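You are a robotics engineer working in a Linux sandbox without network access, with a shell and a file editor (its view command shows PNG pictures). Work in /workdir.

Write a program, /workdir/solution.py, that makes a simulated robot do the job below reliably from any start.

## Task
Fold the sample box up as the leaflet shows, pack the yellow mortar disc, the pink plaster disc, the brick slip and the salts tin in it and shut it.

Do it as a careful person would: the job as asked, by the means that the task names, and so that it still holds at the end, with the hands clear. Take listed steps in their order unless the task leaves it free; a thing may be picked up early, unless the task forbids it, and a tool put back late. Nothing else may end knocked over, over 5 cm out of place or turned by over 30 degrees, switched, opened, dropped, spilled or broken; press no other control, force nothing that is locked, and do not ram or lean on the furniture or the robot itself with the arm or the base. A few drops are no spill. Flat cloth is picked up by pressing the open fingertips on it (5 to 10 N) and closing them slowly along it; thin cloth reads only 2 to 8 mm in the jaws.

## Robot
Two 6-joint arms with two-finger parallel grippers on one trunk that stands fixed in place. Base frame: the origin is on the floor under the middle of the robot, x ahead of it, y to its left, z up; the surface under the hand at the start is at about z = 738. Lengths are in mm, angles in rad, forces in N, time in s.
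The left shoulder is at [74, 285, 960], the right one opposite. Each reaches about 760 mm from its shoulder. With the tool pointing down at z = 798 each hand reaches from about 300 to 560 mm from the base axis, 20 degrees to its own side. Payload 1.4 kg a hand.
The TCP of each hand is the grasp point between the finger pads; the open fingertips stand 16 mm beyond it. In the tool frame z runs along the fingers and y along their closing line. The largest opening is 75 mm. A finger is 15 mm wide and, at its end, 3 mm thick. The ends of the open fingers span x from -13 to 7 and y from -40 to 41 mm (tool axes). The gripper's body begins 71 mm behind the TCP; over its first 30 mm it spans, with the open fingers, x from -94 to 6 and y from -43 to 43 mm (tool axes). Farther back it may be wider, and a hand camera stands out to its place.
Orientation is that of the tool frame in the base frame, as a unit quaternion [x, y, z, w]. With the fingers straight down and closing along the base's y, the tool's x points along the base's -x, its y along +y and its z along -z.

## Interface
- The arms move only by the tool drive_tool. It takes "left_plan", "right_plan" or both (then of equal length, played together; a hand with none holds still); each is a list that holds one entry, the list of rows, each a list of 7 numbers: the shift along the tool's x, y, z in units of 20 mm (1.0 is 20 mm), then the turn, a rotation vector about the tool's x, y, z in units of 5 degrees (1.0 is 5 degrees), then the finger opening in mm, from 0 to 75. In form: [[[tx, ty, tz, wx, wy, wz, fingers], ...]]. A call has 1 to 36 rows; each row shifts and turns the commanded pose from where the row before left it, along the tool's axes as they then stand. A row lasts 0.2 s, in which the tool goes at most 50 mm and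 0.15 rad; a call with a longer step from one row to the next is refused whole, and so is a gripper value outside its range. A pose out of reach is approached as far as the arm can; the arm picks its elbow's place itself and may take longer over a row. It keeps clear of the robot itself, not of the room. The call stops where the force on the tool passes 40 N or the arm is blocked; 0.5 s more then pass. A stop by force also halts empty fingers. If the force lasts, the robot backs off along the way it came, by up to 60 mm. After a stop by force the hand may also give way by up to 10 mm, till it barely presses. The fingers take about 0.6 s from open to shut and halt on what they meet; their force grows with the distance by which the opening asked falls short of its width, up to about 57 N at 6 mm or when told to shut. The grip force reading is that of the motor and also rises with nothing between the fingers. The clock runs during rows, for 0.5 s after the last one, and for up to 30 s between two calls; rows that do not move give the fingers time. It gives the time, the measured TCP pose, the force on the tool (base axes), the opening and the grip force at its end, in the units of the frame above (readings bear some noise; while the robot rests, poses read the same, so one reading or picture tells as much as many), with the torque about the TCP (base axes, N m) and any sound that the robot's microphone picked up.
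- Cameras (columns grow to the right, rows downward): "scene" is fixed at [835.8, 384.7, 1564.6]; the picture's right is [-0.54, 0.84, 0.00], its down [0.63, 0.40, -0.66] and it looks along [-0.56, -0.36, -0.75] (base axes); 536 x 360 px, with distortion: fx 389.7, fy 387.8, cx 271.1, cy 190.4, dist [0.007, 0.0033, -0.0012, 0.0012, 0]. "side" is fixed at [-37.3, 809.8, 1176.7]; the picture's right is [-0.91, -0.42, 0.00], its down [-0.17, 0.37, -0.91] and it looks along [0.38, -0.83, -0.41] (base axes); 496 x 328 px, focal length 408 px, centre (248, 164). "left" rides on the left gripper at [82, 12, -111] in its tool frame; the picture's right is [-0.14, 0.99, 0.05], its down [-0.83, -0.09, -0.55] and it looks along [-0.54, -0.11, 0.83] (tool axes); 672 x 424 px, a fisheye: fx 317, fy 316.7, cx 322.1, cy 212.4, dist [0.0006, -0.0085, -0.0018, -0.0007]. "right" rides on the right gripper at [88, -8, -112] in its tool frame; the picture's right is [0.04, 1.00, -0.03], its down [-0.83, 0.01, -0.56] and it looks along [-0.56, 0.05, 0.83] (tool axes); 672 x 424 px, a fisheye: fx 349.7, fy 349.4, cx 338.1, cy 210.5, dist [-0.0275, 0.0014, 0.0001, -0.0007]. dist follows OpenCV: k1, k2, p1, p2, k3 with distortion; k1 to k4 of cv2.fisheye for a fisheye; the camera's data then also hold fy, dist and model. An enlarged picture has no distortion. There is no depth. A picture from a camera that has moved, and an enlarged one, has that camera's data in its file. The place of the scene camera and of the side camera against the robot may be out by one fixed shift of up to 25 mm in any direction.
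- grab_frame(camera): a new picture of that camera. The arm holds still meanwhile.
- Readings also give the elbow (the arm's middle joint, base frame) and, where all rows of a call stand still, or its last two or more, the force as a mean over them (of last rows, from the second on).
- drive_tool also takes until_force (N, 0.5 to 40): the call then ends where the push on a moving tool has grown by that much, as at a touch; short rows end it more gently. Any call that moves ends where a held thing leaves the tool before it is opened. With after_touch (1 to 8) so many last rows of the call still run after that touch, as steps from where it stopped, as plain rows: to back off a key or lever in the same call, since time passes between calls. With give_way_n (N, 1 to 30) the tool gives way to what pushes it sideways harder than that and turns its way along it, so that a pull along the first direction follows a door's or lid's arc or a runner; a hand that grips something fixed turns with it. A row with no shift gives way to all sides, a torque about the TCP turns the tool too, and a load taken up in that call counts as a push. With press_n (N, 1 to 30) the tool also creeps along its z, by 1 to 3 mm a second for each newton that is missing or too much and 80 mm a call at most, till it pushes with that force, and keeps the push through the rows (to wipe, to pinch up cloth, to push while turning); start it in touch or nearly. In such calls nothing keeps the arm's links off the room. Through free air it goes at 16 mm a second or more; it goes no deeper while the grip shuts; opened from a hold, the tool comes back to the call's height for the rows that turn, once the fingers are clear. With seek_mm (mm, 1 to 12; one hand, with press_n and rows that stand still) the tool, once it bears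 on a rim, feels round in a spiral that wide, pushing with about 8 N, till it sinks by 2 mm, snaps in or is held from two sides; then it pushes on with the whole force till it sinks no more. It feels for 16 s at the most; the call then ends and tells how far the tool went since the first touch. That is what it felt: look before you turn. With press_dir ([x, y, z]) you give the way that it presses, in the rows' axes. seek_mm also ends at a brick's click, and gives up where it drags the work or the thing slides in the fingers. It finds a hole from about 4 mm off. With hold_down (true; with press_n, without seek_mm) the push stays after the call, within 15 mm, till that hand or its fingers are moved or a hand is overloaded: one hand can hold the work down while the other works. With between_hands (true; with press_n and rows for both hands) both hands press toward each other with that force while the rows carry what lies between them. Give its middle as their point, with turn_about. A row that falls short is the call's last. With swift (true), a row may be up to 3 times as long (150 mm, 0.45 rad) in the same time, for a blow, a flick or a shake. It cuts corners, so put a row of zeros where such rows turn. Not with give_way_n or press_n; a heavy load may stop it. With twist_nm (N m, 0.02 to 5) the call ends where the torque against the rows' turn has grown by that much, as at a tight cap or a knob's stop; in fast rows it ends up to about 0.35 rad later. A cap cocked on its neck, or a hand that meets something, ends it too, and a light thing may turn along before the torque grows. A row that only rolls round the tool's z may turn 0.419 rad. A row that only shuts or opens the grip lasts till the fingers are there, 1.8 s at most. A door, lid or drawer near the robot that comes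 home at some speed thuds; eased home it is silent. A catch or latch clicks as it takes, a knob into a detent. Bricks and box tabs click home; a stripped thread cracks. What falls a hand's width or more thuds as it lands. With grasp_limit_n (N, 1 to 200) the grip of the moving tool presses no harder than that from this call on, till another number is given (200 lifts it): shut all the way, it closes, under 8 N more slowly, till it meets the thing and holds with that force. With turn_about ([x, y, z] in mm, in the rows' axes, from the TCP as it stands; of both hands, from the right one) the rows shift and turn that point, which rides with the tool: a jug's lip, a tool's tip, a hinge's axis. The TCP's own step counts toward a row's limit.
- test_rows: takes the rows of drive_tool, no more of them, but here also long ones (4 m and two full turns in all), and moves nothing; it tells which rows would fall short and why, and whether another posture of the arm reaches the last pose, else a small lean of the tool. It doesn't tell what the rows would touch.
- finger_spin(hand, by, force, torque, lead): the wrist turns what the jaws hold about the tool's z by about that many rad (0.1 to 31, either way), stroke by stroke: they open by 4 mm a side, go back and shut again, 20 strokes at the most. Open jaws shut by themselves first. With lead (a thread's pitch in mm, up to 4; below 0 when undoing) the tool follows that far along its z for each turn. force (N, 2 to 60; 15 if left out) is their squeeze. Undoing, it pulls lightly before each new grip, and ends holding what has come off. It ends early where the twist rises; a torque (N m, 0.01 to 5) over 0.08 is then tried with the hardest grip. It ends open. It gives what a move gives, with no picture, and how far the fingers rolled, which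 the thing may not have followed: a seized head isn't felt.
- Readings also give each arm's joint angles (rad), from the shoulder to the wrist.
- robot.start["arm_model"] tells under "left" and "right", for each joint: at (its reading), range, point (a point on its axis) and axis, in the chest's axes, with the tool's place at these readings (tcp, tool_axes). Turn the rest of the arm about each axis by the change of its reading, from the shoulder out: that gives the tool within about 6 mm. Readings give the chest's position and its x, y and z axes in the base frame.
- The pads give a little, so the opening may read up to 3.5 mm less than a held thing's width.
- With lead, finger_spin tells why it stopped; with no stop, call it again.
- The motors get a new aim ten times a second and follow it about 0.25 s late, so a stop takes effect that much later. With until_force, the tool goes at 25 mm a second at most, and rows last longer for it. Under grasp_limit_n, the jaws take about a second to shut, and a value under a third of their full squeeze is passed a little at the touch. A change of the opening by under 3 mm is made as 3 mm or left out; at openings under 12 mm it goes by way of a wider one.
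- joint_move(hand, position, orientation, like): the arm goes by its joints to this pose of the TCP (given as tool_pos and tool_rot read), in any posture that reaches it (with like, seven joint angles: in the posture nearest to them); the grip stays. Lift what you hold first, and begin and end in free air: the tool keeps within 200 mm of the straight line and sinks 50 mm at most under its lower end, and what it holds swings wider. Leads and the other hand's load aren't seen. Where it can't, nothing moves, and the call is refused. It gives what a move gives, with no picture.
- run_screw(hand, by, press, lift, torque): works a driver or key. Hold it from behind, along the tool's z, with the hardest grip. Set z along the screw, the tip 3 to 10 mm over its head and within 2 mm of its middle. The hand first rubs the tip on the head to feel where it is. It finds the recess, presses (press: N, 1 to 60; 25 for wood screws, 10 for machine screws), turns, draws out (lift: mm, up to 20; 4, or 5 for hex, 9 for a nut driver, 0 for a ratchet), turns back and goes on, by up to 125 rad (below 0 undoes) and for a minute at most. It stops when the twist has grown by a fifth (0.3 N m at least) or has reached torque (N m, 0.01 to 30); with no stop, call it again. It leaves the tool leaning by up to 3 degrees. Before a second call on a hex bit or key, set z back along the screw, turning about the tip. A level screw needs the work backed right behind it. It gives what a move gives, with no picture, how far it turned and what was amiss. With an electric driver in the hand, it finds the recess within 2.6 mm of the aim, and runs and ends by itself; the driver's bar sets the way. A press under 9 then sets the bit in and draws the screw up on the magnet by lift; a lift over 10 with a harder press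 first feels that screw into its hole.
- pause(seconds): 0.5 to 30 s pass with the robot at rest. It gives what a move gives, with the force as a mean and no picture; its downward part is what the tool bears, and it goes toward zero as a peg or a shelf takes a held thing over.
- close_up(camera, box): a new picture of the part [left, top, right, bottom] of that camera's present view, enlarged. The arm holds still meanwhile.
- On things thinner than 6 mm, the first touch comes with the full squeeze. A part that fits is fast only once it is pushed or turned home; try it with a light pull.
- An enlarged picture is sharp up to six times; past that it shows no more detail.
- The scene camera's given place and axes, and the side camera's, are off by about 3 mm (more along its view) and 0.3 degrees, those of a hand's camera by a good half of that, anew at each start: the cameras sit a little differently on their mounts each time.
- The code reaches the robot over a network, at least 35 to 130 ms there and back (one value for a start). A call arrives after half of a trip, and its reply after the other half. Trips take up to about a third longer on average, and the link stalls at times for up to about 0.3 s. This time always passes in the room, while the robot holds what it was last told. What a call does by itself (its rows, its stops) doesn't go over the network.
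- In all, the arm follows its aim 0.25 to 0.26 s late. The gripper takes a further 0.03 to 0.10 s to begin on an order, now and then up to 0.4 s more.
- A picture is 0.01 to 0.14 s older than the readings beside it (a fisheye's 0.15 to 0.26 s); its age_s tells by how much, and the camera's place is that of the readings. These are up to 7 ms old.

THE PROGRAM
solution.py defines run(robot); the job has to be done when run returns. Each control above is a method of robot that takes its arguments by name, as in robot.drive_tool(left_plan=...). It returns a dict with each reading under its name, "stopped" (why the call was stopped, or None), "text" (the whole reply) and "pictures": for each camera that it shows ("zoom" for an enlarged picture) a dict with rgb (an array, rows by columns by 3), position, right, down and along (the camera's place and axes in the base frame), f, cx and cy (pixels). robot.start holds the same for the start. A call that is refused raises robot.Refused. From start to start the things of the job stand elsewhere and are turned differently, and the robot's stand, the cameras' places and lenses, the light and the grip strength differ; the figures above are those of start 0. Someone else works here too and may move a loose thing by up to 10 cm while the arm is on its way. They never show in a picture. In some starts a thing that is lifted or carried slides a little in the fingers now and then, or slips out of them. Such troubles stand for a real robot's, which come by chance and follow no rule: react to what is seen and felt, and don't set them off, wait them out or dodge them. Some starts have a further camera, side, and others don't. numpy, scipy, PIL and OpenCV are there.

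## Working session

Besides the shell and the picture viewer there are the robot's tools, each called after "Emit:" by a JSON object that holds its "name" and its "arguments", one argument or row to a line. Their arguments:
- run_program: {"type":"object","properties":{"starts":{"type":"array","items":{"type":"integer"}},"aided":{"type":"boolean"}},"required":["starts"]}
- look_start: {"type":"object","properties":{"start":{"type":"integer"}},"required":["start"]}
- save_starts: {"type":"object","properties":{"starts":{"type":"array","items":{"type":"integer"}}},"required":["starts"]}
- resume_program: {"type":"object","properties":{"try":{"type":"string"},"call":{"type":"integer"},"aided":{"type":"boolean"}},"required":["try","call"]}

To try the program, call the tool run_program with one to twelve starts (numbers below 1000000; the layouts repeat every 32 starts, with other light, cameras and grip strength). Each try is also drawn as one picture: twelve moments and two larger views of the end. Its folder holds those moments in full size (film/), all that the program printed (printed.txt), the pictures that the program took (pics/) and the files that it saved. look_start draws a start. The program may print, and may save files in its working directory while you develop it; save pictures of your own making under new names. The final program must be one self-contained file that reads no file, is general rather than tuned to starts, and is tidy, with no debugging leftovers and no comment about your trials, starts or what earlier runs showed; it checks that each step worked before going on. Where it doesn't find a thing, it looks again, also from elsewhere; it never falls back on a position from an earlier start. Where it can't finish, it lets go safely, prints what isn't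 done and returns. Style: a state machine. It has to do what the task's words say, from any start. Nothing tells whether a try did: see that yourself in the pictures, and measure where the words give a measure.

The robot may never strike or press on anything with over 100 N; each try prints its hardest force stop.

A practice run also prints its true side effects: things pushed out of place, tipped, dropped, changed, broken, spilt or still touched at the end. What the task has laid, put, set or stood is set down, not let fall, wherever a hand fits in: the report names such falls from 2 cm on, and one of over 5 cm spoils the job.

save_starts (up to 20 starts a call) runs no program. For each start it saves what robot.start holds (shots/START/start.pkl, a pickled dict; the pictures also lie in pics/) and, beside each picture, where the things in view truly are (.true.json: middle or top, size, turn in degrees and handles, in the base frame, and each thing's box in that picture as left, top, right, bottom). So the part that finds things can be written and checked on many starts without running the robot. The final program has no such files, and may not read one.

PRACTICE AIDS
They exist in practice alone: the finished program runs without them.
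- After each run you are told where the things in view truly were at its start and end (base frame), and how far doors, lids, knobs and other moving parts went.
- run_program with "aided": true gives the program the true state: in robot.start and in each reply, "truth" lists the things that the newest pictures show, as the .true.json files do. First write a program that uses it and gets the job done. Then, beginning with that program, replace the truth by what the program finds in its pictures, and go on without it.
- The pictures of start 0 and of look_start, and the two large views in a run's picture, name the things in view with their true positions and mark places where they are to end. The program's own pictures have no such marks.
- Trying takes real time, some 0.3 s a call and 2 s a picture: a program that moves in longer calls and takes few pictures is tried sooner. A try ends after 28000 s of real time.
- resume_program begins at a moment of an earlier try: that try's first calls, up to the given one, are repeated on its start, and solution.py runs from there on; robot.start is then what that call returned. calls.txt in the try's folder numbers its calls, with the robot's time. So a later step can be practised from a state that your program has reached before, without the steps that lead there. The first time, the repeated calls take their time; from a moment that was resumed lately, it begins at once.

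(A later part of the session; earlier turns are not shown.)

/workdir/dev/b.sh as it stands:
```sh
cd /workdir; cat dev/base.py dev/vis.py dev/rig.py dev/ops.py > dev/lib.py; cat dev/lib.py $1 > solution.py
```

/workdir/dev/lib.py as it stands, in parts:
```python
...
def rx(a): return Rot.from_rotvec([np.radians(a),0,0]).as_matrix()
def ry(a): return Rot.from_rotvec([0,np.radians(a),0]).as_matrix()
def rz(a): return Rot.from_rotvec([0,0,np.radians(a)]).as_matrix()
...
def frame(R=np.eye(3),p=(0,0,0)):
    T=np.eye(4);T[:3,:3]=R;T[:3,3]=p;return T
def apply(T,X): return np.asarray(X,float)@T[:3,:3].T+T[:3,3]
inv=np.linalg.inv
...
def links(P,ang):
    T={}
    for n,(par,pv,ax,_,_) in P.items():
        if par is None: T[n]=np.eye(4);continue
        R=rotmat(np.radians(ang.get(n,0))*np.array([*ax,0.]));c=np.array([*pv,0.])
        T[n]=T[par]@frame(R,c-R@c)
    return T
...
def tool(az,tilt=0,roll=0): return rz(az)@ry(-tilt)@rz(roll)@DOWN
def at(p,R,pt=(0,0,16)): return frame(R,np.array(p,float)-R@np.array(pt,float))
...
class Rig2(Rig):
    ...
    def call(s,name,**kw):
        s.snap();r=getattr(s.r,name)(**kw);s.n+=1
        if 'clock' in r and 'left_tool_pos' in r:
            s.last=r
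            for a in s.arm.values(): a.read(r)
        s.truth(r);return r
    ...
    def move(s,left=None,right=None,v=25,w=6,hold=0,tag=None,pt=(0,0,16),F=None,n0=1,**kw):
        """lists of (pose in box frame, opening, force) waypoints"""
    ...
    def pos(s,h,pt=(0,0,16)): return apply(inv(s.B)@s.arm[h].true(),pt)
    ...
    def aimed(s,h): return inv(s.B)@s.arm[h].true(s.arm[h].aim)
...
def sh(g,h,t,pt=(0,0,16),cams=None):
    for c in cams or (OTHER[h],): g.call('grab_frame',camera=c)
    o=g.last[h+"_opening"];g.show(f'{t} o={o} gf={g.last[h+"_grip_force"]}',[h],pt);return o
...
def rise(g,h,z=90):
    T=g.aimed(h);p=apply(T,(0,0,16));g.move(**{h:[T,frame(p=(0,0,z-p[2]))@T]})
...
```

Emit:
{"name": "resume_program", "arguments": {
  "try": "044_start0",
  "call": 479,
  "aided": true
}}

```text
start 0: the program ran to its end; ended at 988 s after 26 calls; force stops 0; side effects: post box is still touched; picture: runs/045_start0/film.png
truly, at the start (base frame, mm): sample box middle [411.0, 42.0, 740.0], turned 15.0 degrees; yellow mortar disc middle [455.0, -254.0, 747.0], turned 60.0 degrees; sample box inside top [411.0, 44.0, 741.0], turned 15.0 degrees; pink plaster disc middle [247.0, -174.0, 747.0], turned -177.0 degrees; brick slip middle [371.0, -262.0, 747.0], turned 89.0 degrees; salts tin middle [307.0, -386.0, 748.0], turned 97.0 degrees; sample box left side middle [290.0, 10.0, 740.0], turned to 0.0 degrees (shut 90.0, open 0.0); sample box left back ear middle [261.0, 122.0, 740.0], turned to 0.0 degrees (shut 90.0, open 0.0); sample box left front ear middle [319.0, -101.0, 740.0], turned to -0.0 degrees (shut 90.0, open 0.0); sample box back wall middle [381.0, 156.0, 740.0], turned to -0.0 degrees (shut 90.0, open 0.0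); sample box front wall middle [441.0, -71.0, 740.0], turned to -0.0 degrees (shut 90.0, open 0.0); sample box left lid wing middle [241.0, 239.0, 740.0], turned to 0.0 degrees (shut 90.0, open 0.0); sample box wall top middle [449.0, -102.0, 740.0], turned to -0.0 degrees (shut 90.0, open 0.0); sample box inner wall middle [457.0, -132.0, 740.0], turned to -0.0 degrees (shut 90.0, open 0.0); sample box lid middle [353.0, 264.0, 740.0], turned to 0.0 degrees (shut 90.0, open 0.0); sample box right side middle [533.0, 74.0, 740.0], turned to 0.0 degrees (shut 90.0, open 0.0)
truly, at the end (base frame, mm): sample box middle [445.0, -64.0, 740.0], turned 5.0 degrees; yellow mortar disc middle [455.0, -254.0, 747.0], turned 60.0 degrees; sample box inside top [445.0, -62.0, 741.0], turned 5.0 degrees; pink plaster disc middle [247.0, -174.0, 747.0], turned -177.0 degrees; brick slip middle [371.0, -262.0, 747.0], turned 89.0 degrees; salts tin middle [307.0, -386.0, 748.0], turned 97.0 degrees; sample box inner wall middle [453.0, -146.0, 769.0], turned to 99.5 degrees (shut 90.0, open 0.0); sample box front wall middle [453.0, -153.0, 768.0], turned to 89.6 degrees (shut 90.0, open 0.0); sample box wall top middle [453.0, -150.0, 796.0], turned to 79.6 degrees (shut 90.0, open 0.0); sample box left front ear middle [386.0, -156.0, 768.0], turned to 89.6 degrees (shut 90.0, open 0.0); sample box right front ear middle [521.0, -143.0, 768.0], turned to 89.6 degrees (shut 90.0, open 0.0); sample box left side middle [348.0, -73.0, 768.0], turned to 89.8 degrees (shut 90.0, open 0.0); sample box left lid wing middle [333.0, 152.0, 783.0], turned to 91.1 degrees (shut 90.0, open 0.0); sample box right side middle [543.0, -55.0, 768.0], turned to 89.2 degrees (shut 90.0, open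 0.0); sample box left back ear middle [368.0, 24.0, 768.0], turned to 73.3 degrees (shut 90.0, open 0.0); sample box right back ear middle [506.0, 38.0, 768.0], turned to 69.6 degrees (shut 90.0, open 0.0)
truly, parts that move: sample box left side turns from 90 (shut) to 0 (open) degrees: 0 at the start, 0 to 91.3 on the way, 89.8 at the end; sample box left back ear turns from 90 (shut) to 0 (open) degrees: 0 at the start, 0 to 76.4 on the way, 73.3 at the end; sample box left front ear turns from 90 (shut) to 0 (open) degrees: -0 at the start, -0 to 89.6 on the way, 89.6 at the end; sample box back wall turns from 90 (shut) to 0 (open) degrees: -0 at the start, -0.2 to 8.5 on the way, -0 at the end; sample box front wall turns from 90 (shut) to 0 (open) degrees: -0 at the start, -0 to 89.6 on the way, 89.6 at the end; sample box left lid wing turns from 90 (shut) to 0 (open) degrees: 0 at the start, 0 to 172 on the way, 91.1 at the end; sample box wall top turns from 90 (shut) to 0 (open) degrees: -0 at the start, -0 to 79.6 on the way, 79.6 at the end; sample box inner wall turns from 90 (shut) to 0 (open) degrees: -0 at the start, -0 to 99.5 on the way, 99.5 at the end
485 wingL o=0.0 gf=41.0: l[-75.2 257.7 5.2] e[-21. 1. -0.1] F[2.6 -0.4 -15. ] bearL=73 wingL=172
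487 off o=0.0 gf=40.8: l[-108.1 255.7 73.7] e[-1.1 -1.1 -1.3] F[-0.6 1.5 5.1] wingL=103
491 wingR o=0.0 gf=40.7: l[87.8 259. 4. ] e[33.6 2.3 -1.3] F[-4. -0.3 -9.8] wingR=115
493 off o=0.0 gf=40.6: l[104.4 258.6 66.9] e[-2.6 1.8 -8.1] F[-0.4 0.4 4.4] wingR=68
498 (5, 10) o=2.3 gf=56.8: l[-93.7 230.1 47.9] e[-1.7 2.3 -2.1] F[-0.3 0.6 1.9] back=3 wingL=90 lid=12
500 (12, 30) o=1.9 gf=57.1: l[-94. 202.2 87.9] e[-2. 5. -1.6] F[-0.4 -0.5 3.6] back=7 lid=35
{'the left forearm leant on something, up to 5 N': ''}
502 (15, 50) o=1.9 gf=57.6: l[-94.9 168.5 108.1] e[-2.9 6.7 1. ] F[0.5 -2.5 4.3] back=8 wingL=91 lid=56
505 off o=39.9 gf=0.1: l[-94.3 168.9 108.4] e[-2.3 7. 1.3] F[0.4 -2.7 4.4] back=-0 lid=14
```

```bash
cd /workdir && cat > dev/e.py <<'EOF'
def over(g,h,n,C,R,r=38,Fe=12):
    W=lambda t,F=0:(C@at(ry(t)@[-r,0,-4],R),0,C[:3,:3]@ry(t)@[0,0,F])
    g.move(**{h:[(C@at([-42,0,70],R),0),C@at([-42,0,28],R),W(70,1)]})
    for i in range(12):
        p=apply(inv(C),g.pos(h));th=np.degrees(np.arctan2(p[2],-p[0]));print((int(th),int(np.hypot(p[0],p[2]))),end='')
        if th>150: break
        g.move(**{h:W(th+22,np.interp(th,[60,150],[2,4]))},v=8)
    g.move(**{h:W(178,Fe)},v=8);g.call('pause',seconds=10);sh(g,h,n,cams=[h])
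    g.move(**{h:[W(178),W(140),W(100),C@at([-15,0,45],R),C@at([-15,0,75],R)]});sh(g,h,'off',cams=[h]);g.B=g.Tt.copy()
def main(robot):
    g=Rig2(robot,'045:493');g.B=g.Tt.copy()
    a=g.W/2;b=g.D/2;H=g.H;f=b+H;L=f+g.D-11;w=H-7.3
    over(g,'left','wingR',frame(rz(180),(a-5,L-55,0)),rx(22)@tool(90,0))
    rise(g,'right',90);R=rx(20)@tool(0,10);P=at([0,-b+3,30],tool(0,10))
    g.move(right=[(at([0,-b+3,90],tool(0,10)),40),(P,40),(P,0)],hold=2)
    R=ry(0)@tool(-90,42);P=lambda p,l:links(g.P,{'back':p,'lid':l})['lid']
    G=at([5-a,L-75,22],R);U=at([5-a,L-70,65],R)
    g.move([(at([5-a,L-70,85],R),40),(U,40),(G,40),(G,0)],hold=2)
    g.move([P(p,l)@G for p,l in ((5,10),(12,30),(15,50))],v=10)
    g.move([(g.aimed('left'),40)],hold=3);sh(g,'left','off',cams=['left','scene'])
    R=tool(-50,35)
    g.move([(at([-40,L+30,120],R),0),at([0,L+25,15],R),at([0,L-15,20],R)])
    for p,l in ((8,25),(25,35),(45,45),(70,45),(88,50)):
        g.move(at(apply(P(p,l),[0,L-25,-5]),R),v=12);sh(g,'left',(p,l),cams=['right','scene'])
EOF
sh dev/b.sh dev/e.py; python3 dev/dry.py 045:493
```

```text
dry ok
```

```bash
cd /workdir; ls; ls dev; wc -l dev/*.py; cat dev/b.sh; cat dev/e.py
```

```text
dev
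pics
runs
shots
solution.py
start0
b.sh
base.py
cam.py
ck_cal0.pkl
ck_p1.pkl
ck_p2.pkl
ck_p3.pkl
ck_p4.pkl
ck_p5.pkl
ck_p6.pkl
ck_p7.pkl
ck_s1.pkl
dry.py
e.py
e1.py
e2.py
e3.py
e_wings.py
kp.py
lib.py
m.png
m2.png
m3.png
mont.py
ops.py
rig.py
summ.py
t.py
vis.py
   81 dev/base.py
   26 dev/cam.py
   24 dev/dry.py
   24 dev/e.py
   19 dev/e1.py
   19 dev/e2.py
   11 dev/e3.py
   13 dev/e_wings.py
    8 dev/kp.py
  399 dev/lib.py
   10 dev/mont.py
   72 dev/ops.py
  152 dev/rig.py
   11 dev/summ.py
    6 dev/t.py
   94 dev/vis.py
  969 total
cd /workdir; cat dev/base.py dev/vis.py dev/rig.py dev/ops.py > dev/lib.py; cat dev/lib.py $1 > solution.py
def over(g,h,n,C,R,r=38,Fe=12):
    W=lambda t,F=0:(C@at(ry(t)@[-r,0,-4],R),0,C[:3,:3]@ry(t)@[0,0,F])
    g.move(**{h:[(C@at([-42,0,70],R),0),C@at([-42,0,28],R),W(70,1)]})
    for i in range(12):
        p=apply(inv(C),g.pos(h));th=np.degrees(np.arctan2(p[2],-p[0]));print((int(th),int(np.hypot(p[0],p[2]))),end='')
        if th>150: break
        g.move(**{h:W(th+22,np.interp(th,[60,150],[2,4]))},v=8)
    g.move(**{h:W(178,Fe)},v=8);g.call('pause',seconds=10);sh(g,h,n,cams=[h])
    g.move(**{h:[W(178),W(140),W(100),C@at([-15,0,45],R),C@at([-15,0,75],R)]});sh(g,h,'off',cams=[h]);g.B=g.Tt.copy()
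def main(robot):
    g=Rig2(robot,'045:493');g.B=g.Tt.copy()
    a=g.W/2;b=g.D/2;H=g.H;f=b+H;L=f+g.D-11;w=H-7.3
    over(g,'left','wingR',frame(rz(180),(a-5,L-55,0)),rx(22)@tool(90,0))
    rise(g,'right',90);R=rx(20)@tool(0,10);P=at([0,-b+3,30],tool(0,10))
    g.move(right=[(at([0,-b+3,90],tool(0,10)),40),(P,40),(P,0)],hold=2)
    R=ry(0)@tool(-90,42);P=lambda p,l:links(g.P,{'back':p,'lid':l})['lid']
    G=at([5-a,L-75,22],R);U=at([5-a,L-70,65],R)
    g.move([(at([5-a,L-70,85],R),40),(U,40),(G,40),(G,0)],hold=2)
    g.move([P(p,l)@G for p,l in ((5,10),(12,30),(15,50))],v=10)
    g.move([(g.aimed('left'),40)],hold=3);sh(g,'left','off',cams=['left','scene'])
    R=tool(-50,35)
    g.move([(at([-40,L+30,120],R),0),at([0,L+25,15],R),at([0,L-15,20],R)])
    for p,l in ((8,25),(25,35),(45,45),(70,45),(88,50)):
        g.move(at(apply(P(p,l),[0,L-25,-5]),R),v=12);sh(g,'left',(p,l),cams=['right','scene'])
```

```bash
cd /workdir; cat dev/base.py dev/rig.py
```

```text
import pickle, time, os
import numpy as np, cv2
from scipy.spatial.transform import Rotation as Rot

def rx(a): return Rot.from_rotvec([np.radians(a),0,0]).as_matrix()
def ry(a): return Rot.from_rotvec([0,np.radians(a),0]).as_matrix()
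def rz(a): return Rot.from_rotvec([0,0,np.radians(a)]).as_matrix()
def unit(v): v=np.asarray(v,float); return v/np.linalg.norm(v)
def rotvec(R): return Rot.from_matrix(R).as_rotvec()
def rotmat(v): return Rot.from_rotvec(v).as_matrix()
DOWN=np.diag([-1.,1,-1])
T0=np.array([[0,0,1.],[0,1,0],[-1,0,0]])
BASE={'left':np.array([60.,300,960]),'right':np.array([60.,-300,960])}
LO=np.array([-2.58,-1.536,0.035-np.pi/2,-1.536,-1.536,-2.059]);HI=np.array([2.58,2.059,3.054-np.pi/2,1.536,1.536,2.059])
def canon(side,q):
    s=1 if side=='right' else -1
    return np.array([s*q[0],q[1],q[3]-np.pi/2,q[4],-s*(q[5]-np.pi/2),s*q[6]])
def fk(side,a,links=False):
    d=np.degrees(a);R=rz(d[0]);p=BASE[side]+R@[20,0,0];L=[p]
    R=R@ry(d[1]);p=p+R@[0,0,264];L.append(p)
    R=R@ry(d[2]);p=p+R@[245,0,60];L.append(p)
    R=R@ry(d[3]);p=p+R@[74,0,0];L.append(p)
    R=R@rz(d[4])@rx(d[5]);p=p+R@[166.3,0,-44]
    return (p,R@T0,L) if links else (p,R@T0)
def ik(side,p,R):
    """joint angles and margin (rad, <0 when out of reach)"""
    w=p-R@[44,0,166.3]-BASE[side];a1=np.arctan2(w[1],w[0])
    c,s=np.cos(a1),np.sin(a1)
    M=np.array([[c,s,0],[-s,c,0],[0,0,1]])@R@T0.T
    a5=np.arcsin(np.clip(M[1,0],-1,1));ph=np.arctan2(-M[2,0],M[0,0]);a6=np.arctan2(-M[1,2],M[1,1])
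    if ph<-2: ph+=2*np.pi
    r=np.hypot(w[0],w[1])-20-74*np.cos(ph);z=w[2]+74*np.sin(ph)
    l1,l2=264,np.hypot(245,60);d=np.hypot(r,z)
    ce=(d*d-l1*l1-l2*l2)/(2*l1*l2);e=np.arccos(np.clip(ce,-1,1))
    a2=np.arctan2(r,z)-np.arctan2(l2*np.sin(e),l1+l2*np.cos(e));a3=e-np.arctan2(245,60)
    a=np.array([a1,a2,a3,ph-a2-a3,a5,a6])
    m=min((a-LO).min(),(HI-a).min(),(l1+l2-d)/100)
    return a,m
def project(p,X):
    X=np.asarray(X,float)
    R=np.array([p['right'],p['down'],p['along']]); c=(X-np.array(p['position']))@R.T
    fx=p['f'];fy=p.get('fy',fx); m=p.get('model')
    if m=='fisheye':
        r=np.hypot(c[...,0],c[...,1]);th=np.arctan2(r,c[...,2]);k=p['dist']
        td=th*(1+k[0]*th**2+k[1]*th**4+k[2]*th**6+k[3]*th**8); s=td/np.maximum(r,1e-9)
        x=c[...,0]*s;y=c[...,1]*s
    else:
        z=np.maximum(c[...,2],1e-6);x=c[...,0]/z;y=c[...,1]/z
        if m=='radial':
            k1,k2,p1,p2,k3=p['dist'];r2=x*x+y*y;g=1+k1*r2+k2*r2**2+k3*r2**3
            x,y=x*g+2*p1*x*y+p2*(r2+2*x*x),y*g+p1*(r2+2*y*y)+2*p2*x*y
    return np.stack([fx*x+p['cx'],fy*y+p['cy']],-1)

class Rig:
    def __init__(s,robot):
        s.r=robot;s.last=robot.start;s.log=[]
        s.cmd={h:s.pose(h) for h in BASE};s.grip={h:float(min(75,max(0,s.last[h+'_opening']))) for h in BASE}
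        s.cams=dict(robot.start['pictures'])
    def pose(s,h): return np.array(s.last[h+'_tool_pos']),Rot.from_quat(s.last[h+'_tool_rot']).as_matrix()
    def zoom(s,cam,X,size):
        if cam not in s.cams: s.cams[cam]=s.r.grab_frame(camera=cam)['pictures'][cam]
        p=s.cams[cam];u,v=project(p,X);d=np.dot(np.array(X)-p['position'],p['along']);h=size/2*p['f']/d
        H,W=p['rgb'].shape[:2]
        return s.r.close_up(camera=cam,box=[int(max(0,u-1.5*h)),int(max(0,v-h)),int(min(W,u+1.5*h)),int(min(H,v+h))])
    def rows(s,start,poses):
        p,R=start;out=[]
        for q,S,g in poses:
            out.append([*(R.T@(q-p)/20),*(np.degrees(rotvec(R.T@S))/5),g]);p,R=q,S
        return [[float(x) for x in r] for r in out]
    def go(s,h,p,R=None,g=None,v=30,w=0.12,hold=0,frm=None,**kw):
        p0,R0=frm or s.cmd[h];p=np.array(p,float);R=R0 if R is None else R;g=s.grip[h] if g is None else g
        rv=rotvec(R0.T@R);n=int(max(1,np.ceil(np.linalg.norm(p-p0)/v),np.ceil(np.linalg.norm(rv)/w)))
        P=[(p0+(p-p0)*i/n,R0@rotmat(rv*i/n),g) for i in range(1,n+1)]+[(p,R,g)]*hold
        rows=s.rows((p0,R0),P)
        for i in range(0,len(rows),36):
            s.last=s.r.drive_tool(**{h+'_plan':[rows[i:i+36]]},**kw)
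            if s.last['stopped']: print('STOPPED',s.last['stopped']);break
        s.cmd[h]=(p,R);s.grip[h]=g
        q,S=s.pose(h)
        print(h,'t',s.last['clock'],'goal',p.round(1),'err',(q-p).round(1),np.degrees(rotvec(S@R.T)).round(1),'F',s.last[h+'_wrist_force'],'o',s.last[h+'_opening'])
        return s.last
np.set_printoptions(precision=1,suppress=True,linewidth=200)
SLACK=np.radians([0.24,0.66,0.48,0.5,0.5,0.42])
def tool(az,tilt=0,roll=0): return rz(az)@ry(-tilt)@rz(roll)@DOWN
def at(p,R,pt=(0,0,16)): return frame(R,np.array(p,float)-R@np.array(pt,float))
def lerp(A,B,t,pt=(0,0,16)):
    R=A[:3,:3]@rotmat(rotvec(A[:3,:3].T@B[:3,:3])*t);return at(apply(A,pt)*(1-t)+apply(B,pt)*t,R,pt)
KP=np.array([80,80,80,10,10,10.])
def jac(h,a,pt):
    p,R=fk(h,a);J=np.zeros((6,6))
    for j in range(6):
        b=a.copy();b[j]+=1e-4;q,S=fk(h,b);J[:3,j]=(q+S@pt-p-R@pt)/1e-4/1000;J[3:,j]=rotvec(S@R.T)/1e-4
    return J
LOG=[];SNAP={}
def ckload(k):
    if ':' in k:
        import glob;r,n=k.split(':');d=pickle.loads(pickle.load(open(glob.glob(f'/workdir/runs/{r}*/snap.pkl')[0],'rb'))[int(n)]);d['cams']={};return d
    return pickle.load(open('/workdir/dev/ck_'+k+'.pkl','rb'))
class Arm:
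    def __init__(s,h,r):
        s.h=h;s.x=np.zeros(12);s.E=np.eye(4);s.read(r);s.sync();s.g=float(np.clip(r[h+'_opening'],0,75))
    def read(s,r):
        s.T=frame(Rot.from_quat(r[s.h+'_tool_rot']).as_matrix(),r[s.h+'_tool_pos']);s.a=ik(s.h,s.T[:3,3],s.T[:3,:3])[0]
    def sync(s): s.cmd=s.T.copy();s.aim=s.a.copy();s.dir=np.zeros(6);s.F=np.zeros(3);s.bias=np.zeros(6)
    def model(s,a,x=None):
        x=s.x if x is None else x
        p,R=fk(s.h,a+np.radians(x[:6]));return frame(R,p+R@x[6:9]+x[9:12])
    def true(s,a=None): return s.E@s.model(s.a if a is None else a)
    def joints(s,T):
        T=inv(s.E)@T;R=T[:3,:3];a,m=ik(s.h,T[:3,3]-R@s.x[6:9]-s.x[9:12],R);a=a-np.radians(s.x[:6])
        return a,min(m+.1 if m>0 else m,(a-LO).min(),(HI-a).min())
class Rig2(Rig):
    def __init__(s,robot,load=None):
        s.r=robot;s.last=robot.start;s.cams=dict(robot.start['pictures']);s.n=0;s.ang={}
        if load: s.__dict__.update(ckload(load))
        else: s.arm={h:Arm(h,s.last) for h in BASE}
        if load:
            A={}
            for h,d in s.arm.items(): A[h]=Arm(h,s.last);A[h].__dict__.update(d)
            s.arm=A
        s.truth()
    def snap(s):
        d={k:v for k,v in s.__dict__.items() if k not in ('r','cams')};d['arm']={h:a.__dict__ for h,a in s.arm.items()};d['last']={k:v for k,v in s.last.items() if k!='pictures'};SNAP[s.n]=pickle.dumps(d);SNAP['g']=s
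    def save(s,name):
        s.call('pause',seconds=0.5)
        d={k:v for k,v in s.__dict__.items() if k!='r'};d['arm']={h:a.__dict__ for h,a in s.arm.items()}
        pickle.dump(d,open('/workdir/dev/ck_'+name+'.pkl','wb'));print('saved',name,'call',s.n)
    def call(s,name,**kw):
        s.snap();r=getattr(s.r,name)(**kw);s.n+=1
        if 'clock' in r and 'left_tool_pos' in r:
            s.last=r
            for a in s.arm.values(): a.read(r)
        s.truth(r);return r
    def truth(s,r=None):
        tr=(r or s.last).get('truth',[]);s.ang.update(true_angles(tr));s.seen=true_angles(tr)
        s.things={**getattr(s,'things',{}),**{t['name']:t for t in tr}}
        for t in tr:
            if t['name']=='sample box':
                s.Tt=frame(rz(t['yaw']),t['centre']);s.tilt=t['tilt']
                if not hasattr(s,'P'):
                    s.W,s.D=t['size'][:2];u=s.things['sample box front wall'];s.H=2*np.linalg.norm(np.subtract(u['centre'],u['pivot']));s.P=panels(s.W,s.D,s.H);s.B=s.Tt.copy()
    def zoom(s,cam,X,size):
        X=apply(s.B,X)
        if cam in BASE or cam not in s.cams: s.cams[cam]=s.call('grab_frame',camera=cam)['pictures'][cam]
        p=s.cams[cam];u,v=project(p,X);d=np.linalg.norm(np.array(X)-p['position']);h=max(25,size/2*p['f']/d)
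        H,W=p['rgb'].shape[:2]
        try: return s.call('close_up',camera=cam,box=[int(max(0,u-1.5*h)),int(max(0,v-h)),int(min(W,u+1.5*h)),int(min(H,v+h))])
        except s.r.Refused as e: print(e)
    def move(s,left=None,right=None,v=25,w=6,hold=0,tag=None,pt=(0,0,16),F=None,n0=1,**kw):
        """lists of (pose in box frame, opening, force) waypoints"""
        W={h:[(x+(None,))[:3] if isinstance(x,tuple) else (x,None,None) for x in (p if isinstance(p,list) else [p])] for h,p in (('left',left),('right',right)) if p is not None}
        cur={h:s.arm[h].true(s.arm[h].aim) for h in W};path={h:[] for h in W};G={h:s.arm[h].g for h in W};Fc={h:getattr(s.arm[h],'F',np.zeros(3)) for h in W}
        for k in range(max(len(x) for x in W.values())):
            wp={h:W[h][min(k,len(W[h])-1)] for h in W}
            goal={h:s.B@wp[h][0] for h in W}
            Fg={h:s.B[:3,:3]@np.array(wp[h][2] if wp[h][2] is not None else (0,0,0) if F is None else F.get(h,(0,0,0)) if isinstance(F,dict) else F,float) for h in W}
            n=int(max(max(1,n0,np.ceil(np.linalg.norm(goal[h][:3,3]-cur[h][:3,3])/v-.05),np.ceil(np.linalg.norm(goal[h][:3,3]-cur[h][:3,3])/38+np.linalg.norm(Fg[h]-Fc[h])/4),np.ceil(np.degrees(np.linalg.norm(rotvec(cur[h][:3,:3].T@goal[h][:3,:3])))/w+np.linalg.norm(Fg[h]-Fc[h])/4-.05)) for h in W))
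            for h in W:
                G[h]=G[h] if wp[h][1] is None else wp[h][1]
                path[h]+=[(lerp(cur[h],goal[h],(i+1)/n,pt),G[h],Fc[h]+(Fg[h]-Fc[h])*(i+1)/n) for i in range(n)]
            cur=goal;Fc=Fg
        rows={h:[] for h in W};st={h:[] for h in W};S={h:(s.arm[h].cmd,s.arm[h].aim,s.arm[h].dir) for h in W}
        m0=len(path[h])
        for i in range(m0+hold):
            Q={};sub=1
            for h in W:
                A=s.arm[h];cmd,aim,d=S[h];T,g,F1=path[h][min(i,m0-1)];a,m=A.joints(T)
                d=np.clip(d+(a-aim)/np.radians(.12),-1,1)
                c=a+d*SLACK+A.bias+(jac(h,a,np.array(pt,float))[:3].T@F1/KP if F1.any() else 0)
                if min(m,(c-LO).min(),(HI-c).min())<0.005: raise RuntimeError(f'unreachable {h} {apply(inv(s.B)@T,(0,0,16))} {np.degrees(c)} {m}')
                p,R=fk(h,c);N=frame(R,p);M=inv(cmd)@N;Q[h]=(N,a,d,g,F1)
                sub=max(sub,int(np.ceil(np.linalg.norm(M[:3,3])/46)),int(np.ceil(np.linalg.norm(rotvec(M[:3,:3]))/.145)))
            for h in W:
                c0=cmd=S[h][0]
                for j in range(sub):
                    N=lerp(c0,Q[h][0],(j+1)/sub,(0,0,0));M=inv(cmd)@N;cmd=N
                    rows[h].append([float(x) for x in (*M[:3,3]/20,*np.degrees(rotvec(M[:3,:3]))/5,Q[h][3])]);st[h].append((N,)+Q[h][1:])
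                S[h]=Q[h][:3]
        n=len(rows[h])
        for i in range(0,n,36):
            r=s.call('drive_tool',**{h+'_plan':[rows[h][i:i+36]] for h in W},**kw)
            for h in W: A=s.arm[h];A.cmd,A.aim,A.dir,A.g,A.F=st[h][min(n,i+36)-1]
            for h in W: LOG.append((h,ik(h,s.arm[h].cmd[:3,3],s.arm[h].cmd[:3,:3])[0],s.arm[h].a,r[h+'_wrist_force'],r[h+'_torque'],s.arm[h].dir,s.n))
            extra=[k for k in r if k not in s.r.start and 'mean' not in k and 'allow' not in k]
            if extra: print({k:r[k] for k in extra})
            if any('reach' in k for k in extra): raise RuntimeError('reach')
            if r['stopped']:
                print('STOPPED',r['stopped'])
                for h in BASE: s.arm[h].sync()
                break
        if tag is not None: s.show(tag,W,pt)
    def pos(s,h,pt=(0,0,16)): return apply(inv(s.B)@s.arm[h].true(),pt)
    def force(s,h,pt=(0,0,16)):
        A=s.arm[h];c=ik(h,A.cmd[:3,3],A.cmd[:3,:3])[0];J=jac(h,A.a,np.array(pt,float))[:3]
        return s.B[:3,:3].T@np.linalg.lstsq(J.T/(KP*SLACK)[:,None],(c-A.a)/SLACK,rcond=None)[0]
    def aimed(s,h): return inv(s.B)@s.arm[h].true(s.arm[h].aim)
    def show(s,tag,hands=(),pt=(0,0,16)):
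        o=f'{s.n} {tag}:'
        for h in hands:
            p=s.pos(h,pt);o+=f" {h[0]}{p} e{p-apply(s.aimed(h),pt)} F{s.force(h,pt)}"
        M=inv(s.B)@s.Tt
        if np.abs(M[:3,3]).max()>1 or abs(M[1,0])>.01 or s.tilt: o+=f' box{M[:3,3].round().astype(int)} {np.degrees(np.arctan2(M[1,0],M[0,0])):.0f}/{s.tilt}'
        prev=getattr(s,'shown',{});o+=' '+' '.join(f'{k}={v:.0f}' for k,v in s.ang.items() if abs(v-prev.get(k,0))>=1);s.shown=dict(s.ang)
        import re;print(re.sub(r'\[ +','[',re.sub(' +',' ',o)))
    def look(s,h,fix=True):
        s.call('pause',seconds=0.5);p=s.call('grab_frame',camera=h)['pictures'][h];A=s.arm[h]
        C=A.true()@inv(A.T)@cam_frame(p);s.B=s.Tt.copy()
        x,E,q=fit_cam(with_frame(p,C),s.B,s.P,s.ang,pivot=A.true()[:3,3],**(dict(ranges=(10,6,3,3),prior=(1,.2)) if fix else {}))
        T=E@A.true()
        if fix:
            ok=q[0]>40 and q[0]>.4*q[1];print('look',h,x,q,'' if ok else 'REJ')
            if ok: A.E=E@A.E
        return T
    def calibrate(s):
        D={h:[] for h in BASE}
        V={'left':[([0,120,130],tool(-40,15)),([0,100,100],tool(-60,45,-80)),([0,100,100],tool(-60,45,80)),([-20,100,100],tool(-90,40,0)),([20,100,100],tool(-20,40,0))],
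           'right':[([-10,-140,130],tool(30,15)),([0,-140,100],tool(40,45,70)),([0,-140,100],tool(60,45,-90)),([-20,-140,100],tool(80,40,0)),([20,-140,100],tool(10,40,0))]}
        for l,r in zip(V['left'],V['right']):
            s.move(at(*l),at(*r),v=35)
            for h in BASE: T=s.look(h,False);D[h].append((s.arm[h].a,T))
        for h,A in s.arm.items():
            def f(x):
                o=[]
                for a,T in D[h]: M=A.model(a,x);o+=[M[:3,3]-T[:3,3],3*np.degrees(rotvec(M[:3,:3]@T[:3,:3].T))]
                return np.r_[np.concatenate(o),x/[1,1,1,3,3,3,2,2,2,4,4,4]]
            r=least_squares(f,np.zeros(12));A.x=r.x;print(h,r.x,np.sqrt((r.fun[:-12].reshape(-1,6)**2).mean(0)))

def run(robot):
    try: main(robot)
    except RuntimeError as e: print('ERR',e)
    finally:
        if 'g' in SNAP: SNAP['g'].snap();SNAP.pop('g')
        pickle.dump(SNAP,open('snap.pkl','wb'))
```

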